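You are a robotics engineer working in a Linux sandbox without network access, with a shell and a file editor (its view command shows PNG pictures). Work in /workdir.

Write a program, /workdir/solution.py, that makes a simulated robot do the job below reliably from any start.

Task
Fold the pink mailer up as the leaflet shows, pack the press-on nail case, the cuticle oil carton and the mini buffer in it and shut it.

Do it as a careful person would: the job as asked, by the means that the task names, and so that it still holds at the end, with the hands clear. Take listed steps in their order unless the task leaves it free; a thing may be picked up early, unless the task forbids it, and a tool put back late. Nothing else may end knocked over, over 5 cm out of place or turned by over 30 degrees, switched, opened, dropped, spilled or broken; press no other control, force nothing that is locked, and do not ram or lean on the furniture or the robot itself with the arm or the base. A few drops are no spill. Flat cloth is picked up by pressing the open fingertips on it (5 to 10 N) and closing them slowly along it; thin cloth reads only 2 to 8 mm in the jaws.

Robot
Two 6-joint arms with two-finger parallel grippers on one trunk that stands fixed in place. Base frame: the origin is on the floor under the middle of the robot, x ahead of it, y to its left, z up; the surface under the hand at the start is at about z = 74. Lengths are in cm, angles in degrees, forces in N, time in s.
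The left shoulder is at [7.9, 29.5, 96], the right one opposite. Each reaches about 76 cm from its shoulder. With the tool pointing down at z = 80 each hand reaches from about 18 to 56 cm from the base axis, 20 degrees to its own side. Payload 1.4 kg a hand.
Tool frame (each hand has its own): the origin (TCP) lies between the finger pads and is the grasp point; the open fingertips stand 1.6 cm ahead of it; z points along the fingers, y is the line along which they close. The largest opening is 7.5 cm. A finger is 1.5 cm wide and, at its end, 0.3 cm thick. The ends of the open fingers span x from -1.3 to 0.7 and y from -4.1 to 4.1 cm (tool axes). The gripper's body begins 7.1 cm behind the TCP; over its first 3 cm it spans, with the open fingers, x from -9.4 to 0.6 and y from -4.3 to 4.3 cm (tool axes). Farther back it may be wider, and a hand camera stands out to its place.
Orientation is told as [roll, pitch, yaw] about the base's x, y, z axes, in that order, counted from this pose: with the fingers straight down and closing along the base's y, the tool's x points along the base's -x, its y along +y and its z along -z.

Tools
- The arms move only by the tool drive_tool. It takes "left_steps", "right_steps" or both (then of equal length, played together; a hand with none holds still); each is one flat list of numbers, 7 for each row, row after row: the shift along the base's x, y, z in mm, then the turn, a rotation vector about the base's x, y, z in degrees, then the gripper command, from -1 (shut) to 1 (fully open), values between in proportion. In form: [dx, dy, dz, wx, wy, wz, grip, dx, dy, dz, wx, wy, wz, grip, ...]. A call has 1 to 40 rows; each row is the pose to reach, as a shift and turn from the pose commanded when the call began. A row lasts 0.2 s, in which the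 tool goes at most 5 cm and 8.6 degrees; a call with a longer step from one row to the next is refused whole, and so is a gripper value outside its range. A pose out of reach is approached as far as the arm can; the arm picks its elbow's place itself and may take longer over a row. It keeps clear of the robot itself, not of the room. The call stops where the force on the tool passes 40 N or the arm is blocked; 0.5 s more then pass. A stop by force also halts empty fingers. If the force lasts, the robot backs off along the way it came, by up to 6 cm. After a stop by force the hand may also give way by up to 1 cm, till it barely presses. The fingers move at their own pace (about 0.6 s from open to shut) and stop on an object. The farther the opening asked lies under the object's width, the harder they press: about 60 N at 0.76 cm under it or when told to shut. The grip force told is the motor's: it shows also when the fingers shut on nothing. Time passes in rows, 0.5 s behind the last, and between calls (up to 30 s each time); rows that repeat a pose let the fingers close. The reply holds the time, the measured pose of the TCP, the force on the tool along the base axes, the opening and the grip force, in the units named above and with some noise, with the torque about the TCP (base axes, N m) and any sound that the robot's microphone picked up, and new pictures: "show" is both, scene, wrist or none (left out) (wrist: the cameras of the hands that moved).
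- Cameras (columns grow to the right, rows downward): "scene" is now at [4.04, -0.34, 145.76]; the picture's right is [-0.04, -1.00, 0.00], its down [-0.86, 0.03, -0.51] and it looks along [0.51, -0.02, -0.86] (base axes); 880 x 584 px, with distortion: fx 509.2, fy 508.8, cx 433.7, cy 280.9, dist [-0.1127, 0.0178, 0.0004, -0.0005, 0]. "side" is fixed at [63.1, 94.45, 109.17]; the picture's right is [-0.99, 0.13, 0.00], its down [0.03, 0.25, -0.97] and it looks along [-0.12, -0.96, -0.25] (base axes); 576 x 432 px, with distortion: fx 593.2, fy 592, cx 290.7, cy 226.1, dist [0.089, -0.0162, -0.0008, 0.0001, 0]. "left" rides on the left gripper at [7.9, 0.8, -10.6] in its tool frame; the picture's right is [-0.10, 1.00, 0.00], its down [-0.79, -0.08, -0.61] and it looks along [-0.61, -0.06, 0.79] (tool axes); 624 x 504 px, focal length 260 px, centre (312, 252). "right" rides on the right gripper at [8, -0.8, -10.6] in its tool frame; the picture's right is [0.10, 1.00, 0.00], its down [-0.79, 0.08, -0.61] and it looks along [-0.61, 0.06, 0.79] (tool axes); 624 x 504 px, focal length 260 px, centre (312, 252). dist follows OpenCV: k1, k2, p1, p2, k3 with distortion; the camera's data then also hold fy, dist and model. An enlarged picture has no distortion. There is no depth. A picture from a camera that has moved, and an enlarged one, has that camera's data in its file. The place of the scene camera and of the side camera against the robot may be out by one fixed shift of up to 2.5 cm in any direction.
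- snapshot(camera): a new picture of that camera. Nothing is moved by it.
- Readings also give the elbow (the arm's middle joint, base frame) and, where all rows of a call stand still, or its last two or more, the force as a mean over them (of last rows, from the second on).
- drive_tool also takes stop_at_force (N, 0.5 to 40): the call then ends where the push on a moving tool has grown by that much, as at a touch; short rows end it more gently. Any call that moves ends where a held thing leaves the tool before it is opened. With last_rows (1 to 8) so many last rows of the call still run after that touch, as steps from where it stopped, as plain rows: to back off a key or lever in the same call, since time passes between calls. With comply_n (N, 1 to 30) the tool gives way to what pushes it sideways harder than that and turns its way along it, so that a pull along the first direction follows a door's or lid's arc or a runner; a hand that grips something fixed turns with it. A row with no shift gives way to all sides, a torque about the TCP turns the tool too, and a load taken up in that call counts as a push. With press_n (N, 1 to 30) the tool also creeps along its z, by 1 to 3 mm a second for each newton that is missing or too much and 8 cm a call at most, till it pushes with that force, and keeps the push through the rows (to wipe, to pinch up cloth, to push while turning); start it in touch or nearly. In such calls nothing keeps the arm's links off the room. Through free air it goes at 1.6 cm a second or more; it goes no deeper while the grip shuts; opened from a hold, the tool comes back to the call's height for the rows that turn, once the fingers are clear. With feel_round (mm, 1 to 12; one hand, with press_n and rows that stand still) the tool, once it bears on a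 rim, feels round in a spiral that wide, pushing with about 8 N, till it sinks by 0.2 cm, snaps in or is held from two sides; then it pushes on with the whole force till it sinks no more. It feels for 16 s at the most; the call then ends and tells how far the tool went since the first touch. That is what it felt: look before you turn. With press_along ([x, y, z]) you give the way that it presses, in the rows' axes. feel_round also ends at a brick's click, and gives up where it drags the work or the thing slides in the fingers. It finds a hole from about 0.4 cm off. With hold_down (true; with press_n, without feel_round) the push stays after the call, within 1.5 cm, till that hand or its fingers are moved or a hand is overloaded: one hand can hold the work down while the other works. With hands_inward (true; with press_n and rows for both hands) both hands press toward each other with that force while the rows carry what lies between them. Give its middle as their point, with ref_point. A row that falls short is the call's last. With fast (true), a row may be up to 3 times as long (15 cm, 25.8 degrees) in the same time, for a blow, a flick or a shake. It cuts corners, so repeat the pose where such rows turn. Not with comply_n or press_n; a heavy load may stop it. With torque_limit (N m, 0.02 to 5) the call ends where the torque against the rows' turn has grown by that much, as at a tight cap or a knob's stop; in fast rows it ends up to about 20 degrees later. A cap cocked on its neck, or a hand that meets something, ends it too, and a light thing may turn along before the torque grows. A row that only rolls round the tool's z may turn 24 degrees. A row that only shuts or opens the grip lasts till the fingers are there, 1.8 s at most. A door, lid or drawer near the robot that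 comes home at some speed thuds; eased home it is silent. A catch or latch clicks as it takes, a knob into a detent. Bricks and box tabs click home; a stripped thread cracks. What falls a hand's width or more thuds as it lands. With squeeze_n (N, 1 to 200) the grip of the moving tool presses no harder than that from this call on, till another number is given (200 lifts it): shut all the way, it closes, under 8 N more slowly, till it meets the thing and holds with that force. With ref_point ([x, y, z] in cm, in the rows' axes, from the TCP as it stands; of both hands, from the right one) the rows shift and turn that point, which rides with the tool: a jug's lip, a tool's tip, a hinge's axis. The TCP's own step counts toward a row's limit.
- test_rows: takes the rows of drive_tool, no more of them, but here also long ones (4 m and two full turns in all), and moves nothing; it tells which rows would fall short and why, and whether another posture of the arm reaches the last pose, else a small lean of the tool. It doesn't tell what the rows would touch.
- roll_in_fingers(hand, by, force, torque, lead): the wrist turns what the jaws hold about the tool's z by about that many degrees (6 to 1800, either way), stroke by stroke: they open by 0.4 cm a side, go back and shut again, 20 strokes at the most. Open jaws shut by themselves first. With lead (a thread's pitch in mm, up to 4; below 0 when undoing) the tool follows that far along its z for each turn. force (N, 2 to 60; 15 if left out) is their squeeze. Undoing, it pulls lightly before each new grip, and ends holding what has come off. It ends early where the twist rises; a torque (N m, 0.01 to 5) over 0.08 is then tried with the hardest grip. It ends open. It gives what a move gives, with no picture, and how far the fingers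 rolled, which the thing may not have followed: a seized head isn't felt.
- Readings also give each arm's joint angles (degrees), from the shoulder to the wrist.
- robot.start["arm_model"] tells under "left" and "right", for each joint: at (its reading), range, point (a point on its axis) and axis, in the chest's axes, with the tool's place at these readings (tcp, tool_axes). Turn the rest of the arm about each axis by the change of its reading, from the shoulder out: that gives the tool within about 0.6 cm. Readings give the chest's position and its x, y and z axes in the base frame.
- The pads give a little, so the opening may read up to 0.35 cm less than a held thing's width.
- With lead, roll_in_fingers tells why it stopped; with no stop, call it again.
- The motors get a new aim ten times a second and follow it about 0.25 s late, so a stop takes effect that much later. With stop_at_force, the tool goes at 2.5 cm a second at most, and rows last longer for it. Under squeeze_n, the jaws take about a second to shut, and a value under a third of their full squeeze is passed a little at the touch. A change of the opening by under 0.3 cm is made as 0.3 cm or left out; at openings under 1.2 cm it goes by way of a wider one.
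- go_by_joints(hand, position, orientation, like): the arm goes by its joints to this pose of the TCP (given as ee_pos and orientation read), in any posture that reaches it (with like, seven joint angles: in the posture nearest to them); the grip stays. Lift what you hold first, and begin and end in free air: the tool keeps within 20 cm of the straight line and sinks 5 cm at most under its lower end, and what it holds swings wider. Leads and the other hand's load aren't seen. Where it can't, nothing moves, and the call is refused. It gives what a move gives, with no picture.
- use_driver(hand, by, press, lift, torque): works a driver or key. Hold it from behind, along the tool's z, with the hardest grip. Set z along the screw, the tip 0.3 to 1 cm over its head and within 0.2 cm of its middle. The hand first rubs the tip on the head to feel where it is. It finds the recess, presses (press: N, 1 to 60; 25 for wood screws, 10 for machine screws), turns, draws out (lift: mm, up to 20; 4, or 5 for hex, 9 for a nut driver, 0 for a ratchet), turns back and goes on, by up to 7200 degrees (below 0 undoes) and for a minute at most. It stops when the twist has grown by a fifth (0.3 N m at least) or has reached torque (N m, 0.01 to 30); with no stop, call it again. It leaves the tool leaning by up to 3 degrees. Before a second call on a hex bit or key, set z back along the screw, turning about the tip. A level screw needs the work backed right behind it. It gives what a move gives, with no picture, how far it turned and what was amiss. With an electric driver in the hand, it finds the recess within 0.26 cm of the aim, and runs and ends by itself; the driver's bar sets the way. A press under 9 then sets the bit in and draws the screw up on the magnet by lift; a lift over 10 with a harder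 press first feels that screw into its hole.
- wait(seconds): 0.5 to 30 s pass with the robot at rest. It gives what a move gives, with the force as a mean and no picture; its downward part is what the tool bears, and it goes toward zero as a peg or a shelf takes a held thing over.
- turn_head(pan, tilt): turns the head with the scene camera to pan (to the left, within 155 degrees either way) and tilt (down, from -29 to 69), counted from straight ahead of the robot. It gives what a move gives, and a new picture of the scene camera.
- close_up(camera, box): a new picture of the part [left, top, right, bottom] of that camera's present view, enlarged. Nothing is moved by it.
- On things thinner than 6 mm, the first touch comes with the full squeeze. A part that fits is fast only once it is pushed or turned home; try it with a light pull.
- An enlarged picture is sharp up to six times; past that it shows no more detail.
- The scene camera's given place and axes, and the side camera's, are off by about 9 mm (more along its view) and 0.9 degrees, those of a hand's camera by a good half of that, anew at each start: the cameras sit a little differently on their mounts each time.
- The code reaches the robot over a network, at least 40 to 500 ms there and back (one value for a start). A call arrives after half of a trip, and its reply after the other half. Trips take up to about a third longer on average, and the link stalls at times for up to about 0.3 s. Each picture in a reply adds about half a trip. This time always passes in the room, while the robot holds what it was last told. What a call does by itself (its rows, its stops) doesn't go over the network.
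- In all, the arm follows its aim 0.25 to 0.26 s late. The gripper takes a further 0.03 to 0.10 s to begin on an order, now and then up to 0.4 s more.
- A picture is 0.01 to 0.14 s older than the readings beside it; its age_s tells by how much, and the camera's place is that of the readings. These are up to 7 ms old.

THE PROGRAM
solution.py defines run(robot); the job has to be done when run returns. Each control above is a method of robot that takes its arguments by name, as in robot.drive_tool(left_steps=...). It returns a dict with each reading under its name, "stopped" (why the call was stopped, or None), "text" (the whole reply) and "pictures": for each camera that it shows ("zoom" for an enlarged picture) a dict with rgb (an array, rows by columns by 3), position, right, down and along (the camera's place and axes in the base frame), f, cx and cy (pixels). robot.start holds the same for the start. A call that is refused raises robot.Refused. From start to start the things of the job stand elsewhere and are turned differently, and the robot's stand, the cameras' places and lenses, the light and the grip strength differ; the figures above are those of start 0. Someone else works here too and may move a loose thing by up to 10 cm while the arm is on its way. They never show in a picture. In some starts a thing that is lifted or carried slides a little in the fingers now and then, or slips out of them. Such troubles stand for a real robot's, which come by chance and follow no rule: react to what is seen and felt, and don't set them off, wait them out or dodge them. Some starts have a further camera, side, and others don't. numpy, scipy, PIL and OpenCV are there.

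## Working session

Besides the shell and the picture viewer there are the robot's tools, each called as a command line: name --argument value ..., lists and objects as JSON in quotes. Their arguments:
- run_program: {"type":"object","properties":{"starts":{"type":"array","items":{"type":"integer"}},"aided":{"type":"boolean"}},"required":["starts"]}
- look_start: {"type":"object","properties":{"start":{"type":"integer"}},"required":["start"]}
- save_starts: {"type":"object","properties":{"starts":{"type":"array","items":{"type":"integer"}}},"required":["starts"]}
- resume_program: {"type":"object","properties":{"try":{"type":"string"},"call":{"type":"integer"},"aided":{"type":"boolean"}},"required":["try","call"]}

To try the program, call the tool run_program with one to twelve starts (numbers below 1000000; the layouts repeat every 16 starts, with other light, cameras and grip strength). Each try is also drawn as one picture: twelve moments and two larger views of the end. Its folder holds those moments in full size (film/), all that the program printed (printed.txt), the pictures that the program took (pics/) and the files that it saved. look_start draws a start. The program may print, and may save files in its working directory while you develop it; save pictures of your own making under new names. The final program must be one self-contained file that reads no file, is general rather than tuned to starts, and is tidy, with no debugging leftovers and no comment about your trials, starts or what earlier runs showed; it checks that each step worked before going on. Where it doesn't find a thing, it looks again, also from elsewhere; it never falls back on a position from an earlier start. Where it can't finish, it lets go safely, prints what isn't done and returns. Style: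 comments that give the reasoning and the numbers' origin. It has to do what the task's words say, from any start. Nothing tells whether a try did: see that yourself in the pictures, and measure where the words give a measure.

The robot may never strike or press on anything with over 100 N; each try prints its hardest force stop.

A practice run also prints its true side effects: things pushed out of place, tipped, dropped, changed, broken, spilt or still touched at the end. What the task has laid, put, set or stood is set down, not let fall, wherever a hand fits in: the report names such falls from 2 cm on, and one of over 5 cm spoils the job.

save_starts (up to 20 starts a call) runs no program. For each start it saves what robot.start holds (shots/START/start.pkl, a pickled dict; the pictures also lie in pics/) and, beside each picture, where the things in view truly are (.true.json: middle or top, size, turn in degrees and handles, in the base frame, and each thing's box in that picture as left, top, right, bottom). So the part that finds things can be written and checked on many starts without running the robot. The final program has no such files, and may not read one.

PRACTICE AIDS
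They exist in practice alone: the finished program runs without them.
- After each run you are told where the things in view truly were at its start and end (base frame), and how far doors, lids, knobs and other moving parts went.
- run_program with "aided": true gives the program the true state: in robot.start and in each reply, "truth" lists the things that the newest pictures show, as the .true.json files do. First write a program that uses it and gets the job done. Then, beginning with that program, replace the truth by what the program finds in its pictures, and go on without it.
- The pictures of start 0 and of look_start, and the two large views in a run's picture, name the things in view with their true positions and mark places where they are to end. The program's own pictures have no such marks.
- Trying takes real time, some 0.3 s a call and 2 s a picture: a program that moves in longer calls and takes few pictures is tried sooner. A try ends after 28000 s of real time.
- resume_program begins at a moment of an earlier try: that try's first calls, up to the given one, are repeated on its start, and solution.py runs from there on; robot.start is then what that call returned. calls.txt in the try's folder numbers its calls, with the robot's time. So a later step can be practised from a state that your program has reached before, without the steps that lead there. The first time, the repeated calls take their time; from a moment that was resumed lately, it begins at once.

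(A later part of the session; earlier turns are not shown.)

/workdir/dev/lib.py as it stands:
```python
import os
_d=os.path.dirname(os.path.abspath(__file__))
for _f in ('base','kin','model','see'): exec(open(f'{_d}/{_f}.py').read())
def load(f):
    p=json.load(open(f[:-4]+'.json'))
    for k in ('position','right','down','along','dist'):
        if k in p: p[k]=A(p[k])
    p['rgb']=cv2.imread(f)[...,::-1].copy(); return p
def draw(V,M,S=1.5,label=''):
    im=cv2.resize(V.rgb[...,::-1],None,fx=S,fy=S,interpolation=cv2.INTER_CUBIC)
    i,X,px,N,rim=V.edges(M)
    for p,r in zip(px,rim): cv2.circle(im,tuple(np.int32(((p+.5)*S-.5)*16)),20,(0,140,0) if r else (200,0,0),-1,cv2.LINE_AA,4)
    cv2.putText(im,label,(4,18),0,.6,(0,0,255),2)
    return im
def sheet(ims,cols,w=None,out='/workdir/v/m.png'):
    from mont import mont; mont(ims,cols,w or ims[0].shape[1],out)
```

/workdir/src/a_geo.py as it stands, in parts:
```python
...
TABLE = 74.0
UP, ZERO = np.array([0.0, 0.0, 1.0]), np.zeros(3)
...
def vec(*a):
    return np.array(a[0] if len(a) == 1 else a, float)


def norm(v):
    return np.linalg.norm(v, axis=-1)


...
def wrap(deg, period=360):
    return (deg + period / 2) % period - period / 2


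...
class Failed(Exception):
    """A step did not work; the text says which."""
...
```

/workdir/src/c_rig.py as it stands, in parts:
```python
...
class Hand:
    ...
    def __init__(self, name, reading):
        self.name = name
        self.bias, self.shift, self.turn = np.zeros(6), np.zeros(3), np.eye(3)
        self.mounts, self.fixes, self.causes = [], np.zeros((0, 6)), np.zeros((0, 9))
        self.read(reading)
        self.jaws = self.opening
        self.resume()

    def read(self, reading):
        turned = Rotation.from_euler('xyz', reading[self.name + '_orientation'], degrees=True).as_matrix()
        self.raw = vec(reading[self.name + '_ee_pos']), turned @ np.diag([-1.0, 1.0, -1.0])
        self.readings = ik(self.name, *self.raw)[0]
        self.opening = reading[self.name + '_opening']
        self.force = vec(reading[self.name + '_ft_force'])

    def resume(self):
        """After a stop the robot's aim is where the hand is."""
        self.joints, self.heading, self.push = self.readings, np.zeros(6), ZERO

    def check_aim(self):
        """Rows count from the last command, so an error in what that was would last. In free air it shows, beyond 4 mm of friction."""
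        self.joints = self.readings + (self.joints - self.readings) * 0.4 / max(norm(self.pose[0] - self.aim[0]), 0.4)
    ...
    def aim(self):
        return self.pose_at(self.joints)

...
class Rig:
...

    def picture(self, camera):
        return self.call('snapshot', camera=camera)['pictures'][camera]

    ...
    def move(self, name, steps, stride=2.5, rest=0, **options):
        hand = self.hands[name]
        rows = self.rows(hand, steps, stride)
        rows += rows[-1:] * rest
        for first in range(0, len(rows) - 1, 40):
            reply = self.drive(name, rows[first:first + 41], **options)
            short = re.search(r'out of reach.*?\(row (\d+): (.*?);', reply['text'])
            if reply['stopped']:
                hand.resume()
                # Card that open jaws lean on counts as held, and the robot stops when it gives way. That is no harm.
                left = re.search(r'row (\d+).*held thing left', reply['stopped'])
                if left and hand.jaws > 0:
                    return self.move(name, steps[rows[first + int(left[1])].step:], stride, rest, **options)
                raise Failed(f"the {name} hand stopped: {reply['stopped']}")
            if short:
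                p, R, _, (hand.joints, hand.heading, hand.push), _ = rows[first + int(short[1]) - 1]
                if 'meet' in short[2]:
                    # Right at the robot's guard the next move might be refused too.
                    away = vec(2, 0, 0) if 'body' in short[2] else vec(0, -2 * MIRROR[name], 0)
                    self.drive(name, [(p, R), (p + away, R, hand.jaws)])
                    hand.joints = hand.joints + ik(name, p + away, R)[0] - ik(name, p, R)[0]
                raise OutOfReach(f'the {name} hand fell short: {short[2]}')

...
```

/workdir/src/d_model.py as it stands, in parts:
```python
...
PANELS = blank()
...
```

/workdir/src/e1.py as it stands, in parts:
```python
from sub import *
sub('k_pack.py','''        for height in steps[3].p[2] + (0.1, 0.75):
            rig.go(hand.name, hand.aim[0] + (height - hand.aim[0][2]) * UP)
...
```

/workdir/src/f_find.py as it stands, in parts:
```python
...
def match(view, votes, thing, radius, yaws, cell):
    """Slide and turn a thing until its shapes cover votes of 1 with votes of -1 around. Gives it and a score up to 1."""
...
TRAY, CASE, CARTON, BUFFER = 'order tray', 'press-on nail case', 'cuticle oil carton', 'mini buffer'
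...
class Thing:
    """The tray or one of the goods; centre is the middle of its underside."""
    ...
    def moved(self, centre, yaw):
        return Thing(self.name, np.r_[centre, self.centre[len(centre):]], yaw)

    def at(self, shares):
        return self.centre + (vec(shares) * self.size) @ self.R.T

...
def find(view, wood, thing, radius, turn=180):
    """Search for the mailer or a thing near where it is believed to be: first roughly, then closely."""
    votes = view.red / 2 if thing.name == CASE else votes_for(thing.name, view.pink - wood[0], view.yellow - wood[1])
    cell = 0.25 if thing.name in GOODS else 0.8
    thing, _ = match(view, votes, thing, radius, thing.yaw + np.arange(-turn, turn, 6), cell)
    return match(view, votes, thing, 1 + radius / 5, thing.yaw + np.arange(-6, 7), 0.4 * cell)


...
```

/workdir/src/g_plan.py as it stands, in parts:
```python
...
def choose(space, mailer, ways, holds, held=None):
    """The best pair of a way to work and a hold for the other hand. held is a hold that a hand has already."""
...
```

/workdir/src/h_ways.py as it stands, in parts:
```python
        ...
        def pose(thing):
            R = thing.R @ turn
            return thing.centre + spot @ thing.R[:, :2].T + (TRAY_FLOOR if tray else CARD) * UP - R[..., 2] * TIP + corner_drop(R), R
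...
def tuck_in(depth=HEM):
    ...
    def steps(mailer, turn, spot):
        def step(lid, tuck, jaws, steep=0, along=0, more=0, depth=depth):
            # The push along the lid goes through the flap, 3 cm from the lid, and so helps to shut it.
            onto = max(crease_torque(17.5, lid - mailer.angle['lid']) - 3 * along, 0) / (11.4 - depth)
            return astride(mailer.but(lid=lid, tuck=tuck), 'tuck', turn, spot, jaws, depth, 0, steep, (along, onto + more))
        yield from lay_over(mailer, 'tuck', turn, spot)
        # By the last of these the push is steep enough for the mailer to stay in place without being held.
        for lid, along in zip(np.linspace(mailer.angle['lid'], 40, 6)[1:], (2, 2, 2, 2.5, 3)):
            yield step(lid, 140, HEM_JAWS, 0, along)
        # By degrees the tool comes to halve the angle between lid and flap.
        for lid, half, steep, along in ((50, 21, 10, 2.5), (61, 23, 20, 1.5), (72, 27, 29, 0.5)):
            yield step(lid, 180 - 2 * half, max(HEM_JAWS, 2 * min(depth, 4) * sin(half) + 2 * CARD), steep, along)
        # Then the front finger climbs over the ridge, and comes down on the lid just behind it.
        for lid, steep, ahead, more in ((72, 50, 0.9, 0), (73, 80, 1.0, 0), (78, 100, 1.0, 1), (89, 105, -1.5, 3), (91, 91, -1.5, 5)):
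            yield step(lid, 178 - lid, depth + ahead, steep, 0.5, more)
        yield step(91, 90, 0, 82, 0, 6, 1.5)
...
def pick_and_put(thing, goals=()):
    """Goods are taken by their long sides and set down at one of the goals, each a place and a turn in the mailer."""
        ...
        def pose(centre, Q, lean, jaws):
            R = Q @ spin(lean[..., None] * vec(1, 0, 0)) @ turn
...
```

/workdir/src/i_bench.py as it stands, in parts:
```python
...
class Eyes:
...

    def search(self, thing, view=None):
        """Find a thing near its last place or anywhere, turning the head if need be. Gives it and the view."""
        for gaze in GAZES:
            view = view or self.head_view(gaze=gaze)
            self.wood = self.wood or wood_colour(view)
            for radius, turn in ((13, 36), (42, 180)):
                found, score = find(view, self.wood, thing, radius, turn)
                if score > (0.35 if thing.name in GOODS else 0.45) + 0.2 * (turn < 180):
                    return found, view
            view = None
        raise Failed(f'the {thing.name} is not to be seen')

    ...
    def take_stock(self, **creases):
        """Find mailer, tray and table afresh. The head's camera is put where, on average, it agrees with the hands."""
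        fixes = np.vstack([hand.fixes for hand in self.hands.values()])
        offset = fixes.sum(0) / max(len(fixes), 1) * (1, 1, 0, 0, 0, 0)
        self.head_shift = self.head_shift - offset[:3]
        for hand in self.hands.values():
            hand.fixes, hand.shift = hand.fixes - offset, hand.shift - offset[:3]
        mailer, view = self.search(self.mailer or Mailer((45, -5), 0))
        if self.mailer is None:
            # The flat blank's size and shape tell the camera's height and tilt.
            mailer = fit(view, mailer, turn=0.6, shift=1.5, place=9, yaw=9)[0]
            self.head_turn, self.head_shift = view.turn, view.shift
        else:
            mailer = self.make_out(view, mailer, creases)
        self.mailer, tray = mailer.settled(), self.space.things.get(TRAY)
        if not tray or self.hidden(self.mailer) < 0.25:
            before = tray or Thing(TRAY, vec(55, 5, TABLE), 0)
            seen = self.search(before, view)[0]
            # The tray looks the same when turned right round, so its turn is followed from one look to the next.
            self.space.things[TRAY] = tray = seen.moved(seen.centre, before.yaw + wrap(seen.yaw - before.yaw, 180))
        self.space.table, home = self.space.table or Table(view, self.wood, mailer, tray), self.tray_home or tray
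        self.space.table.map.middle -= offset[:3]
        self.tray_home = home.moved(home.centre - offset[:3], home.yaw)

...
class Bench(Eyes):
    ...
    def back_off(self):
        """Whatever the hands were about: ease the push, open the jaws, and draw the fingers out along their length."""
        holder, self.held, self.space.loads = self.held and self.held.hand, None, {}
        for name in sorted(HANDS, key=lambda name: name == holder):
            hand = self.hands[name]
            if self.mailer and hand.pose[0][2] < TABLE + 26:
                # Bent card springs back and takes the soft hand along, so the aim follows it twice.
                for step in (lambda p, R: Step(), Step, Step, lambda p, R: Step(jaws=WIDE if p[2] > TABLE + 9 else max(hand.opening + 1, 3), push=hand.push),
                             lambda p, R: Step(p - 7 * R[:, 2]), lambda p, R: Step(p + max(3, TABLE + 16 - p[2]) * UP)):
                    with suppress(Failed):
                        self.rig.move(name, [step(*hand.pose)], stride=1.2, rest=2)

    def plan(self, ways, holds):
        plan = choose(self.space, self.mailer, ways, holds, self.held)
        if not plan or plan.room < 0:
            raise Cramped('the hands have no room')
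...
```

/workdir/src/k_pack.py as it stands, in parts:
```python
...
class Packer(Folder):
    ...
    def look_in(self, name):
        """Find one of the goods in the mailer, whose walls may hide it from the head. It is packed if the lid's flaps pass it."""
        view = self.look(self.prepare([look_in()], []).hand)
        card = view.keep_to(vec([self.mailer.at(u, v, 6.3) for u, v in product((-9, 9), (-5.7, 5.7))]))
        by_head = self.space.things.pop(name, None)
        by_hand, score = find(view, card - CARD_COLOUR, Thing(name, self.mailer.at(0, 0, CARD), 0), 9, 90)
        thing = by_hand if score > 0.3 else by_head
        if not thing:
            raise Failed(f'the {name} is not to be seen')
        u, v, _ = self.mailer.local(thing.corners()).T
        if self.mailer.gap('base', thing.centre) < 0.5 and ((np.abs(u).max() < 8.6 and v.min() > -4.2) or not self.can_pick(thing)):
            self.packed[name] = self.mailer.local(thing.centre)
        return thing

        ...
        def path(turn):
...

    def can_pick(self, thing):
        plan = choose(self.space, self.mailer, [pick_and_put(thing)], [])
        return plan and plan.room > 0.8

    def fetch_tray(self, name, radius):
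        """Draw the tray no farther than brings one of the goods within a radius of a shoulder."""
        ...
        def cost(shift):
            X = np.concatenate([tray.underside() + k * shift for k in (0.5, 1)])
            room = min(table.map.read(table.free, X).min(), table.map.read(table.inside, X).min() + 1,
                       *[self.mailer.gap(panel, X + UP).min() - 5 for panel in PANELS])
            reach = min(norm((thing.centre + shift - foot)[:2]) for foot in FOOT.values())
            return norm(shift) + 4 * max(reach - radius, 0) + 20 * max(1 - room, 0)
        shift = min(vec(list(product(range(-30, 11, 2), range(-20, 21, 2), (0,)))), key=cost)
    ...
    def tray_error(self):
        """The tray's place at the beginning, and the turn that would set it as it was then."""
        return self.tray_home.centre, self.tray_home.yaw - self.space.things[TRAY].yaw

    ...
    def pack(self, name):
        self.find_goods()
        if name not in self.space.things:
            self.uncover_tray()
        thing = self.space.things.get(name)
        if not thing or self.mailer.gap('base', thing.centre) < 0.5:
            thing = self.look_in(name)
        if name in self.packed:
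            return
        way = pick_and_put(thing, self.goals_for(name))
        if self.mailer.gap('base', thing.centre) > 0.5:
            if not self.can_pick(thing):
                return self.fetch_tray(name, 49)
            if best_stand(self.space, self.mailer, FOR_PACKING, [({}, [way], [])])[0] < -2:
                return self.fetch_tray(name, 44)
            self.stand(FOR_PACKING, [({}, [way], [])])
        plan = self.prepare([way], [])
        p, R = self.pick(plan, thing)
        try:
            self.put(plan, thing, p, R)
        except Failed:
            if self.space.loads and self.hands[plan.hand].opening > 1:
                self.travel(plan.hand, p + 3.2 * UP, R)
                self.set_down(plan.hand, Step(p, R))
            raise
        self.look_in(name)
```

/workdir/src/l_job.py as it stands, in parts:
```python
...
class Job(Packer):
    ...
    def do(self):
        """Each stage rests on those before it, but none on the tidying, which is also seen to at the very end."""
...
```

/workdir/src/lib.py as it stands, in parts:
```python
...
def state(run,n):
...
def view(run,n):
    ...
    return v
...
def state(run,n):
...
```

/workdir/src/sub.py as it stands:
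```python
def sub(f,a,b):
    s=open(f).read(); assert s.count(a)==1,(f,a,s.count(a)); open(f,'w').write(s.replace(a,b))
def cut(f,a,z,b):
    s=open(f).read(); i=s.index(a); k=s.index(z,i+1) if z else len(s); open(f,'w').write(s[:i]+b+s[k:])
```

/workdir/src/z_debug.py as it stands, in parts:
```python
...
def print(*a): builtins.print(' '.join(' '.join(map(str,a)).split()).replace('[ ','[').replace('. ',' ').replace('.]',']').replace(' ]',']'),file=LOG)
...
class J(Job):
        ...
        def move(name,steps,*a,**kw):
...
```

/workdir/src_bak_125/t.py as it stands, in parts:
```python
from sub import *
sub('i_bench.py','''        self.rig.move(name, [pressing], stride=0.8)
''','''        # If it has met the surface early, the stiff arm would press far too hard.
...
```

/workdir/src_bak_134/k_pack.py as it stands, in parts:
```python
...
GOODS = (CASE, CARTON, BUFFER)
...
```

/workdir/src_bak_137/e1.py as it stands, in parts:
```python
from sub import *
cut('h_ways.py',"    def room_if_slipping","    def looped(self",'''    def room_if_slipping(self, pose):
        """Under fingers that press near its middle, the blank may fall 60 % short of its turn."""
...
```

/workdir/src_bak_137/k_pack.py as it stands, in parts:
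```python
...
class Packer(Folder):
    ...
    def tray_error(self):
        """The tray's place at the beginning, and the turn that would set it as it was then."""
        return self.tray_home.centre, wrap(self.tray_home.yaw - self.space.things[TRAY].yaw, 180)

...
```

```bash
cd /workdir && cp -r src src_bak_140 && cd src && cat > e2.py <<'E'
from sub import *
sub('c_rig.py',"""            if reply['stopped']:
                hand.resume()
""","""            if reply['stopped']:
                self.resume()
""")
sub('c_rig.py',"""            for hand in self.hands.values():
                hand.resume()
            raise Failed(f'the robot refused""","""            self.resume()
            raise Failed(f'the robot refused""")
sub('c_rig.py',"""    def picture(self, camera):""","""    def resume(self):
        \"\"\"A stop of one hand resets the aim of the other too.\"\"\"
        for hand in self.hands.values():
            hand.resume()

    def picture(self, camera):""")
sub('h_ways.py',"(73, 80, 1.0, 0), (78, 100, 1.0, 1)","(73, 80, 1.9, 0), (78, 100, 1.9, 1)")
sub('h_ways.py',"# Then the front finger climbs over the ridge, and comes down on the lid just behind it.","# Then the front finger climbs over the ridge, wide enough not to hook under it, and comes down on the lid just behind it.")
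sub('i_bench.py',"""            before = tray or Thing(TRAY, vec(55, 5, TABLE), 0)
            seen = self.search(before, view)[0]
            # The tray looks the same when turned right round, so its turn is followed from one look to the next.
            self.space.things[TRAY] = tray = seen.moved(seen.centre, before.yaw + wrap(seen.yaw - before.yaw, 180))
""","""            # Against the grey floor the tray's outline may fit nearly as well crosswise.
            self.space.things[TRAY] = tray = self.search(tray or Thing(TRAY, vec(55, 5, TABLE), 0), view, 0.1 * bool(tray))[0]
""")
sub('i_bench.py',"""    def search(self, thing, view=None):
        \"\"\"Find a thing near its last place or anywhere, turning the head if need be. Gives it and the view.\"\"\"
""","""    def search(self, thing, view=None, favour=0.0):
        \"\"\"Find a thing near its last place, which may be favoured, or anywhere, turning the head if need be. Gives it and the view.\"\"\"
        least = 0.35 if thing.name in GOODS else 0.45
""")
sub('i_bench.py',"""            for radius, turn in ((13, 36), (42, 180)):
                found, score = find(view, self.wood, thing, radius, turn)
                if score > (0.35 if thing.name in GOODS else 0.45) + 0.2 * (turn < 180):
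                    return found, view
""","""            near, score = find(view, self.wood, thing, 13, 36)
            anywhere, best = (near, score) if score > least + 0.2 else find(view, self.wood, thing, 42, 180)
            if best > least:
                return near if favour and score + favour > best else anywhere, view
""")
sub('k_pack.py',"self.tray_home.yaw - self.space.things[TRAY].yaw","wrap(self.tray_home.yaw - self.space.things[TRAY].yaw, 180)")
sub('k_pack.py',"""    def can_pick(self, thing):
        plan = choose(self.space, self.mailer, [pick_and_put(thing)], [])""","""    def can_pick(self, thing, mailer):
        plan = choose(self.space, mailer, [pick_and_put(thing)], [])""")
sub('k_pack.py',"or not self.can_pick(thing)):","or not self.can_pick(thing, self.mailer)):")
sub('k_pack.py',"""            if not self.can_pick(thing):
""","""            # The tray is only moved if moving the mailer, even right away, would not do.
            if not self.can_pick(thing, self.mailer.moved((-99, 0), 0)):
""")
sub('k_pack.py',"""            room = min(table.map.read(table.free, X).min(), table.map.read(table.inside, X).min() + 1,
                       *[self.mailer.gap(panel, X + UP).min() - 5 for panel in PANELS])
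""","""            room = min(table.map.read(table.free, X).min(), table.map.read(table.inside, X).min() + 1)
            gap = min(self.mailer.gap(panel, X + UP).min() for panel in PANELS)
""")
sub('k_pack.py',"+ 20 * max(1 - room, 0)","+ 40 * max(1 - room, 0) + 8 * max(6 - gap, 0) + 30 * max(2 - gap, 0)")
E
python3 e2.py; cat lib.py; grep -n "Trying\|While" ../runs/140_start91/log.txt | head; ./lg 140_start91 0 75 | head -60
```

```text
import glob as _g, json, os, sys, time, pickle
for _f in sorted(_g.glob('/workdir/src/[a-p]_*.py')): exec(compile(open(_f).read(), _f, 'exec'))
np.set_printoptions(precision=2, suppress=True, linewidth=200)
def load(f):
    p=json.load(open(f[:-4]+'.json'))
    for k in ('position','right','down','along','dist'):
        if k in p: p[k]=vec(p[k])
    p['rgb']=cv2.imread(f)[...,::-1].copy(); return p
def sheet(ims,cols,w=None,out='/workdir/v/m.png'):
    sys.path.append('/workdir/dev'); from mont import mont; mont(ims,cols,w or ims[0].shape[1],out)
def why(S,M,way,top=3,hands=HANDS):
    steps=list(way.steps(M,way.turn,way.spot))
    for h in hands:
        rows=[]
        for i in range(len(way.turn)):
            c={}
            for k,st in enumerate(steps):
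                X,r,m=body(h,st.p[i],st.R[i],st.jaws); q=ik(h,st.p[i],st.R[i])[0]; lim=np.minimum(q-RANGES[:,0],RANGES[:,1]-q)
                d={('J%d'%(lim.argmin()+1) if lim.min()<=m+1e-6 else 'reach'):((m-3)/5,'')}
                off=np.maximum(CHEST[0]-X,X-CHEST[1])
                G={'chest':norm(np.maximum(off,0))+np.minimum(off.max(-1),0),'table':X[:,2]-TABLE+way.allowance('table')}
                G.update({'thing%d'%n:t.gap(X) for n,t in enumerate([S.table,*S.things.values()])})
                G.update({n:(st.mailer.gap(n,X)+way.allowance(n)-r)*WORTH+r for n in PANELS if st.mailer.outline(n)[:,2].max()>TABLE+.5})
                for n,g in G.items(): b=(g-r).argmin(); d[n]=((g-r)[b],str(BALLS[b,:3].round()).replace('. ',' ') if b<len(BALLS) else 'arm')
                for n,(v,b) in d.items():
                    if n not in c or v<c[n][0]: c[n]=(v,k,b)
            w=sorted(c.items(),key=lambda e:e[1][0])[:3]; rows.append((w[0][1][0],i,w))
        for v,i,w in sorted(rows,key=lambda e:-e[0])[:top]:
            R=M.R.T@steps[1].R[i]; print('  ',h[0],i,'z',R[:,2].round(1),'x',R[:,0].round(1),way.spot[i],*[f'{n} {a:.1f}@{k}{b}' for n,(a,k,b) in w])
def top(p,z=74):
    X,Y=np.meshgrid(np.arange(105,10,-1/2),np.arange(62,-72,-1/2),indexing='ij')
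    m=project(p,np.stack([X,Y,0*X+z],-1).reshape(-1,3)).reshape(*X.shape,2)
    return lambda im:cv2.remap(im,np.float32(m),None,1)
def shot(s,cam='scene',run=102): return load(sorted(_g.glob(f'/workdir/runs/{run}_start{s}/pics/*{cam}.png'))[-1])
def truth(s): return {t['name']:t for t in json.load(open(f'/workdir/shots/{s}/pics/000_scene.true.json'))['things']}
SET=(0,1,2,3,4,5,6,7,8,11,12,14)
def headview(p):
    v=View(p); cv2.fillPoly(v.blind,[np.int32(project(p,vec([(18,y,85.4) for y in range(-45,46,5)]+[(0,45,85.4),(0,-45,85.4)])))],1); return v
def survey(s):
    v=headview(shot(s)); w=v.wood=wood_colour(v); M,q=find(v,w,Mailer((45,-5),0),40); M,f=fit(v,M,turn=.6,shift=1.5,place=9,yaw=9)
    tray,qt=find(v,w,Thing(TRAY,vec(55,5,TABLE),0),40,90); return v,M,tray,Table(v,w,M,tray),(q,f,qt)

def state(run,n):
    import zlib,base64
    src=open('/workdir/src/z_debug.py').read(); exec(src[src.index('def holds_table'):src.index('class Quit')],globals())
    st=pickle.loads(zlib.decompress(base64.b64decode(pickle.load(open(f'/workdir/runs/{run}/state.pkl','rb'))[n])))
    j=Job.__new__(Job); j.__dict__.update(dec(st['job'])); return j
def view(run,n):
    src=open('/workdir/src/z_debug.py').read(); exec(src[src.index('SHORT='):src.index('LOG=')]+src[src.index('def holds_table'):src.index('class Quit')],globals())
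    f=n if isinstance(n,str) else _g.glob(f'/workdir/runs/{run}/view{n:04d}*.pkl')[0]
    d=pickle.load(open(f,'rb')); v=View({**d['cam'],'rgb':cv2.imdecode(d['jpg'],1)[...,::-1].copy()},d['pivot']); v.turn,v.shift,v.wood=d['turn'],d['shift'],d['wood']
    v.blind=np.float32(np.unpackbits(d['blind'])[:v.pink.size].reshape(v.pink.shape)); v.M=dec(d['M']); v.truth=T=d['T']
    if T: m=T['pink mailer']; v.T=Mailer(m['centre'],m['yaw'],**{SHORT[''.join(w[0] for w in n.split()[2:])]:t['now'] for n,t in T.items() if 'now' in t and n.startswith('pink mailer')})
    return v
def draw(v,M):
    im=v.rgb[...,::-1].copy(); im[v.blind>0]=im[v.blind>0]*.7; i,X,px,N,rim,*_=v.edges(M)
    for p,r in zip(px,rim): cv2.circle(im,tuple(np.int32(p*16)),20,(0,140,0) if r else (200,0,0),-1,cv2.LINE_AA,4)
    return im
def tabim(v,tab):
    im=np.uint8(np.dstack([tab.map.of(v,v.rgb[...,k]) for k in (2,1,0)])); im[tab.free<0,2]=255; im[tab.inside<0]//=2; return im[::-1,::-1][20:215].copy()
_state=state
def state(run,n):
    j=_state(run,n); j.space.__dict__.setdefault('bias',{h:np.zeros(6) for h in HANDS}); j.space.__dict__.setdefault('cramped',[]); return j
22:Trying to bend the wings: the right hand stopped: stopped in row 5 (right hand): the force on the tool passed its limit at 40 N (the readings are from after the stop); the commanded pose is now the measured one.
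29:While getting clear: the left hand fell short: the arm is stretched.
36:While getting clear: the left hand fell short: the arm is stretched.
43:While getting clear: the left hand fell short: the arm is stretched.
47:Trying to bend the wings: the left hand fell short: the arm is stretched.
54:While getting clear: the left hand fell short: the arm is stretched.
61:While getting clear: the left hand fell short: the arm is stretched.
68:While getting clear: the left hand fell short: the arm is stretched.
72:Trying to bend the wings: the left hand fell short: the arm is stretched.
79:While getting clear: the left hand fell short: the arm is stretched.
== 0 find the mailer 0s
3 stock {x=28.8 y=-9.6 yaw=-161}
== 3 bend the wings 7s
3 SLIDE [30.1 -8.7 -161] [31 -12 -140] [-5 9] 7.5
13 stock {x=31.1 y=-10.5 yaw=-151}
13 SLIDE [31 -10.8 -150.8] [29.9 -10.9 -148.8] [-5 -3] 7.5
23 stock {x=29.2}
23 SLIDE [29.3 -10.1 -148.4] [31 -12 -140] [-5 9] 7.5
33 stock {x=30.6 yaw=-146}
33 PLAN flip_up 2.5 r| l
49 measure r 0.2 wingR~21/22 {wingR=22 y=-11.2 yaw=-142}
49 PLAN sweep_over 2.2 r| l
58 look r 0.1 wingR~21/22 
>> 62 stopped in row 5 (right hand): the force on the tool passed its limit at 40 N (the readings are from after the stop); the commanded pose is now 
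Trying to bend the wings: the right hand stopped: stopped in row 5 (right hand): the force on the tool passed its limit at 40 N (the readings are from
>> 69 left the arm is stretched; short by 0.9 cm and 1.0 degrees)
>> 70 left the arm is stretched; short by 3.9 cm and 5.0 degrees)
>> 71 left the arm is stretched; short by 3.3 cm and 4.0 degrees)
>> 73 left the arm is stretched; short by 1.9 cm and 1.0 degrees)
>> 74 left the arm is stretched; short by 1.3 cm and 1.0 degrees)
```

```bash
cd /workdir/src && cat > e2.py <<'E'
from sub import *
sub('i_bench.py',"""                        self.rig.move(name, [step(*hand.pose)], stride=1.2, rest=2)
""","""                        self.rig.move(name, [step(*hand.pose)], stride=1.2, rest=2)
            # A free hand is where it was told to be. If that is far from its aim, count of the commands has been lost.
            if norm(hand.pose[0] - hand.aim[0]) > 3:
                hand.resume()
""")
E
python3 e2.py; grep -n "== \|goods" ../runs/140_start95/log.txt | sed -n 1,60p | cut -c1-200 | tail -32
cat > t7.py <<'E'
from lib import *
import re
for run in ('140_start95','140_start80','140_start86','140_start90','140_start92','140_start93','137_start79','137_start75'):
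    L=open(f'/workdir/runs/{run}/log.txt').read()
    for n,name in re.findall(r'== (\d+) pack the (.*?) \(',L)[1:4]:
        j=state(run,int(n))
        t=j.space.things.get(name)
        if t: print(run,n,name,bool(j.can_pick(t,j.mailer)),bool(j.can_pick(t,j.mailer.moved((-99,0),0))))
E
python3 t7.py
```

```text
167:== 615 pack the mini buffer (2564s, t=1422)
169:620 goods tray[-30.5 16 0]56 buffer[-33.7 6.9 0.4]-35 true[-34.2 7.1 0.4]-35 t0
179:== 643 put the tray back (2633s, t=1489)
183:656 goods tray[-20.1 8.3 0]-53
184:== 656 put the tray back (2669s, t=1524)
188:667 goods tray[-24.2 13.2 0]-71
189:== 667 put the tray back (2696s, t=1551)
193:678 goods tray[-19.1 16.1 0]81
194:== 678 put the tray back (2722s, t=1577)
198:689 goods tray[-18.8 12.1 0]65
199:== 689 put the tray back (2748s, t=1603)
203:700 goods tray[-23.5 12.1 0]56
204:== 700 put the tray back (2772s, t=1628)
208:711 goods tray[-24.1 9.2 0]48
209:== 711 put the tray back (2798s, t=1655)
213:722 goods tray[-27.1 11.9 0]34
214:== 722 bend the tuck flap (2826s, t=1682)
224:== 755 shut the lid (2989s, t=1772)
234:== 799 put the tray back (3144s, t=1864)
238:810 goods tray[-22.4 -6.7 0]76
239:== 810 put the tray back (3174s, t=1893)
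243:821 goods tray[-22.8 -7.8 0]67
244:== 821 put the tray back (3206s, t=1920)
248:832 goods tray[-27.2 -7.1 0]61
249:== 832 put the tray back (3231s, t=1947)
253:843 goods tray[-28.3 -5.4 0]55
254:== 843 put the tray back (3256s, t=1974)
258:854 goods tray[-22.9 -6.6 0]48
259:== 854 put the tray back (3279s, t=1999)
263:865 goods tray[-26.5 -4.7 0]44
264:== 865 put the tray back (3304s, t=2025)
268:876 goods tray[-27.1 -3.3 0]41
140_start95 554 press-on nail case True True
140_start95 584 cuticle oil carton True True
140_start95 615 mini buffer True True
140_start80 522 press-on nail case True True
140_start80 554 cuticle oil carton True True
140_start80 586 mini buffer False False
140_start86 520 press-on nail case True True
140_start86 549 cuticle oil carton True True
140_start86 592 mini buffer True True
140_start90 529 cuticle oil carton True True
140_start90 561 mini buffer True True
140_start92 468 press-on nail case True True
140_start92 497 cuticle oil carton True True
140_start92 540 mini buffer True True
140_start93 519 cuticle oil carton True True
140_start93 550 mini buffer True True
137_start79 606 press-on nail case True True
137_start79 636 cuticle oil carton True True
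137_start79 667 mini buffer True True
137_start75 618 cuticle oil carton True True
137_start75 661 mini buffer False True
137_start75 678 mini buffer True True
```

```bash
cd /workdir/src && grep -n "== \|goods" ../runs/140_start95/log.txt | grep -B1 -A3 "pack the press" | cut -c1-230; cat > t7.py <<'E'
from lib import *
import re,glob
# replay the fetch decision from the views kept
for d in sorted(glob.glob('/workdir/runs/1[34][07]_start*')):
    run=os.path.basename(d)
    if run[:3]=='130': continue
    B=open(d+'/log.txt').read().split('\n== ')
    for b in B:
        m=re.match(r'(\d+) pack the (.*?) \(',b)
        if m and 'PLAN press_on' in b:
            j=state(run,int(m[1])); name=m[2]
            g=re.findall(r'goods (.*)',b)[0]
            for key,nm in (('tray',TRAY),('case',CASE),('carton',CARTON),('buffer',BUFFER)):
                x=re.search(key+r'\[(\S+) (\S+) (\S+)\](\S+)',g)
                if x: j.space.things[nm]=Thing(nm,j.mailer.at(*map(float,x.groups()[:3])),float(x[4])+j.mailer.yaw)
                else: j.space.things.pop(nm,None)
            t=j.space.things[name]; out=[]
            j.drag_tray=lambda goal:out.append((goal-j.space.things[TRAY].centre)[:2])
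            try: j.fetch_tray(name,49)
            except Failed as e: out.append(str(e))
            print(run,m[1],name[-6:],t.centre[:2].round(),bool(j.can_pick(t,j.mailer)),bool(j.can_pick(t,j.mailer.moved((-99,0),0))),out)
E
python3 t7.py
```

```text
122:== 473 roll the side walls in (2160s, t=1120)
136:== 532 pack the press-on nail case (2363s, t=1244)
138:538 goods tray[-19.5 9.9 0]-29 case[-16.6 14.8 0.4]-28 true[-16.8 15.2 0.4]-29 t0 carton[-19.9 8.6 0.4]-28 true[-20.3 8.9 0.4]-29 t0 buffer[-22.7 3.7 0.4]-29 true[-23 4 0.4]-29 t0
142:554 goods tray[-31 15.5 0]56 case[-26.4 16.8 0.4]-35 true[-26.8 17.4 0.4]-35 t0 carton[-30.5 11.2 0.4]-36 true[-31 11.5 0.4]-35 t0 buffer[-33.7 6.6 0.4]-36 true[-34.2 6.9 0.4]-35 t0
143:== 554 pack the press-on nail case (2412s, t=1284)
145:560 goods tray[-30.5 15.6 0]56 case[-26.5 16.8 0.4]-35 true[-26.8 17.4 0.4]-35 t0 carton[-30.5 11.2 0.4]-36 true[-31 11.5 0.4]-35 t0 buffer[-33.8 6.6 0.4]-35 true[-34.2 6.9 0.4]-35 t0
155:== 584 pack the cuticle oil carton (2484s, t=1351)
157:590 goods tray[-30.3 15.9 0]56 carton[-30.4 11.6 0.4]-36 true[-30.9 11.7 0.4]-35 t0 buffer[-33.7 7 0.4]-36 true[-34.1 7.1 0.4]-35 t0
137_start64 578 l case [64. 26.] False False [array([-10.,  -4.])]
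137_start64 658 buffer [67. 23.] False False [array([-6., -4.])]
137_start70 455 l case [66. -2.] False False [array([-14.,   4.])]
137_start74 614 l case [58.  4.] False True [array([-2.,  8.])]
137_start75 661 buffer [60.  2.] False True [array([-8., 12.])]
137_start76 575 l case [72. 16.] False False [array([-14.,   4.])]
137_start77 600 l case [63.  5.] False False [array([-2.,  4.])]
137_start79 586 l case [58.  7.] False True [array([4., 6.])]
140_start80 502 l case [64. 26.] False False [array([-10.,  -2.])]
140_start80 586 buffer [67. 25.] False False [array([-8., -8.])]
140_start86 500 l case [67. -2.] False False [array([-12.,   6.])]
140_start92 447 l case [72. 16.] False False [array([-14.,   2.])]
140_start95 532 l case [58.  7.] False True [array([0., 2.])]
```

```bash
cd /workdir/src && sed -n 1,120p j_fold.py; ./tt2 140_start91 49 63
```

```text
# ---------------------------------------------------------------- folding

UPRIGHT_BACK = 86


class Folder(Bench):
    """Bending the creases. Each method ends by measuring what it has bent."""

    def bent(self, state, *names):
        """Expect the creases to spring back from the angles that they have in a state."""
        rests = {name: np.sign(state.angle[name]) * springs_back_to(abs(state.angle[name])) for name in names}
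        self.mailer = self.mailer.but(**{name: max(rest, self.mailer.angle[name], key=abs) for name, rest in rests.items()})

    def flip(self, name, holds, force):
        plan = self.prepare([flip_up(name, force)], holds)
        rig, hand, out = self.rig, plan.hand, self.mailer.crease(name)[1]
        self.look(hand)
        rig.move(hand, plan.steps(self.mailer)[1:2])
        self.look(hand)
        steps = plan.steps(self.mailer)
        rig.settle(hand, steps[1], tries=1)
        rig.go(OTHER[hand], push=-20 * UP + brace(steps))
        with suppress(OutOfReach):
            rig.move(hand, steps[2:], stride=0.35)
        rig.move(hand, [Step(steps[-1].p + 4 * out), Step(steps[0].p + out + 2 * UP)])
        rig.go(OTHER[hand], push=-20 * UP)
        self.bent(steps[-2].mailer, name)
        self.measure(hand, **{name: 10})

    def beside_edge(self, plan):
        """Stand a finger on the table, or at the height of a raised edge, just outside that edge."""
        steps = plan.steps(self.mailer)
        self.rig.move(plan.hand, [steps[0], Step(steps[1].p + 1.5 * UP)])
        self.rig.move(plan.hand, steps[1:2], stride=0.35)
        if steps[1].push.any():
            self.feel(plan.hand, TABLE, 0.6)
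            self.rig.move(plan.hand, [Step(steps[1].p + 0.1 * UP)])
        return steps

    def slip_under(self, hand, steps):
        """A leaning finger that is pushed along the table digs in, so it goes a little above it."""
        over = Step(steps[2].p + 0.9 * UP, steps[2].R)
        self.rig.move(hand, [Step(steps[1].p + 1.3 * UP), Step(steps[2].p + 1.3 * UP), over], stride=0.7)
        self.rig.settle(hand, over)
        self.rig.move(hand, [steps[2]._replace(p=self.hands[hand].aim[0] - 0.9 * UP, R=None)], stride=0.5)

    def get_under(self, ways, holds):
        """One hand rocks the mailer back, the other puts a finger under a flat panel, and the first holds the base."""
        rig, plan = self.rig, self.plan(ways, holds)
        hand, other, start = plan.hand, plan.hold.hand, plan.steps(self.mailer)[2]
        rock = alone(self.space, self.mailer, plan.hold.way.after, other, body(hand, start.p, start.R, WIDE)[:2], plan.hold.steps(self.mailer)[0].R)
        self.let_go()
        self.park(hand)
        self.approach(rock)
        self.look(other, back=5, lid=8)
        self.approach(plan)
        self.look(hand)
        steps, rocking = self.beside_edge(plan), rock.steps(self.mailer)
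        rig.move(other, rocking[:1])
        rig.move(other, rocking[1:], stride=0.5)
        rig.settle(other, rocking[-1])
        self.slip_under(hand, steps)
        rig.move(other, rocking[1::-1], stride=0.7)
        self.hold(plan.hold, look=False)
        return plan, steps

    def sweep(self, name, ways, holds, most=4.5):
        """Gives the angle to which the panel was bent."""
        if AFTER_ROCKING in holds:
            plan, steps = self.get_under(ways, holds)
        else:
            plan = self.prepare(ways, holds)
            self.look(plan.hand, **{name: 5})
            steps = self.beside_edge(plan)
        rig, hand, holding = self.rig, plan.hand, plan.hold.steps(self.mailer)[-1].push
        rig.go(OTHER[hand], push=holding + brace(steps))
        rig.move(hand, steps[2:3], stride=0.35, rest=2)
        reached = rig.follow(hand, steps[2:], most=most, finger=self.mailer.crease(name)[1])
        self.bent(reached, name)
        # Back the way it came, until the panel has stopped following.
        back = [Step(step.p, step.R) for step in steps[-2:1:-1] if self.mailer.angle[name] - 20 < step.mailer.angle[name] <= reached.angle[name]]
        rig.move(hand, back)
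        rig.go(hand, self.hands[hand].aim[0] + 3 * self.mailer.across(name)[0] + 2 * UP)
        rig.go(OTHER[hand], push=-17 * UP)
        # Near its end the front wall presses its ears backward against the side flaps.
        ears = dict.fromkeys(sorted(carried_by(name) - {name}), 11)
        self.mailer = self.mailer.but(**{ear: min(self.mailer.angle[ear], np.interp(reached.angle[name], (140, 160), (0, -36))) for ear in ears})
        self.measure(hand, **{name: 26}, **ears)
        return reached.angle[name]

    def back_wall(self):
        plan = self.prepare(Z_FOLDS, [BY_BACK])
        rig, hand = self.rig, plan.hand
        self.look(hand, wingR=6)
        steps = self.grip(plan, 'wingR')
        rig.go(OTHER[hand], push=-21 * UP + brace(steps))
        reached = rig.follow(hand, steps, pace=1.6, most=6)
        self.bent(reached, 'back', 'lid')
        (Q, t), (held, at) = self.mailer.frame('wingR'), steps[-1].mailer.frame('wingR')
        p, R = t + Q @ held.T @ (steps[-1].p - at), Q @ held.T @ steps[-1].R
        back = [step._replace(push=ZERO) for step in steps[::-1] if self.mailer.angle['back'] < step.mailer.angle['back'] < reached.angle['back']]
        rig.move(hand, back + [Step(p, R)], stride=1.5)
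        rig.go(hand, jaws=3.5)
        rig.go(hand, p - 6 * R[:, 2])
        rig.go(OTHER[hand], push=-17 * UP)

    def swing(self, name, holds):
        plan = self.prepare([swing_in(name)], holds)
        rig, hand, wall = self.rig, plan.hand, PANELS[name][0]
        self.look(hand, **{name: 6, wall: 6})
        steps = plan.steps(self.mailer)
        rig.move(hand, steps[:2], stride=1.5)
        reached = rig.follow(hand, steps[1:], pace=1.8, most=2.5)
        self.bent(reached, name)
        back = [Step(step.p, step.R) for step in steps[-2:0:-1] if self.mailer.angle[name] - 35 < step.mailer.angle[name] <= reached.angle[name]]
        rig.move(hand, back, stride=1.5)
        p, R = self.hands[hand].aim
        rig.go(hand, p - 6 * R[:, 2], stride=1.5)
        expected, loose = self.mailer.angle[name], {wall: 6} if self.mailer.angle[wall] < 75 and wall == 'back' else {}
        # The last of the push has leant a loose back wall over to about 50 degrees.
50 l [-4.8 9 2.9] [-0 0.3 1] [1 1 -0] F[-0 -1 -3] o0.0
51 r [15 31.4 37.2] [0.2 0.1 0.2] [1 0 -1] F[-2 1 -2] o7.51
52 l [-5.2 10 4.7] [0.2 -0 -0.4] [1 -0 -0] F[2 -8 1] o7.48
54 l [-5.1 10.1 1.5] [0.1 -0.1 -0.1] [0 -0 -0] F[1 -6 4] o0.0
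55 l [-5.1 9.7 0.3] [0.1 0.2 0.1] [1 1 -0] p[0 0 -6] F[-2 2 8] o0.0
56 l [-5 9.4 -0.3] [0.1 0.6 0.7] [1 1 -0] p[0 0 -22] F[-0 -3 25] o0.0
56 l [-5 9.4 -0.3] [0.1 0.6 0.7] [1 1 -0] p[0 0 -22] F[-0 -3 25] o0.0
57 r [13.6 19.7 5.2] [-0.1 0.4 0.3] [1 0 0] F[-0 -0 4] o3.51
59 r [13.9 18.9 2.5] [-0.4 1.1 0.5] [3 1 0] F[2 1 2] o3.51
60 r [13.7 19.7 1.6] [-0.3 0.4 -0.1] [1 1 0] F[6 -1 15] o3.48
61 l [-4.9 9.4 -0.3] [-0.1 0.6 0.7] [1 1 -0] p[2 0 -22] F[-2 -4 24] o0.0
62 r [12.9 20.1 1.8] [0 0 0] [0 -0 0] F[-2 1 -1] o3.51
63 r [12.9 20.1 1.8] [-0 -0 0] [-0 0 0] F[-2 1 -1] o3.51
```

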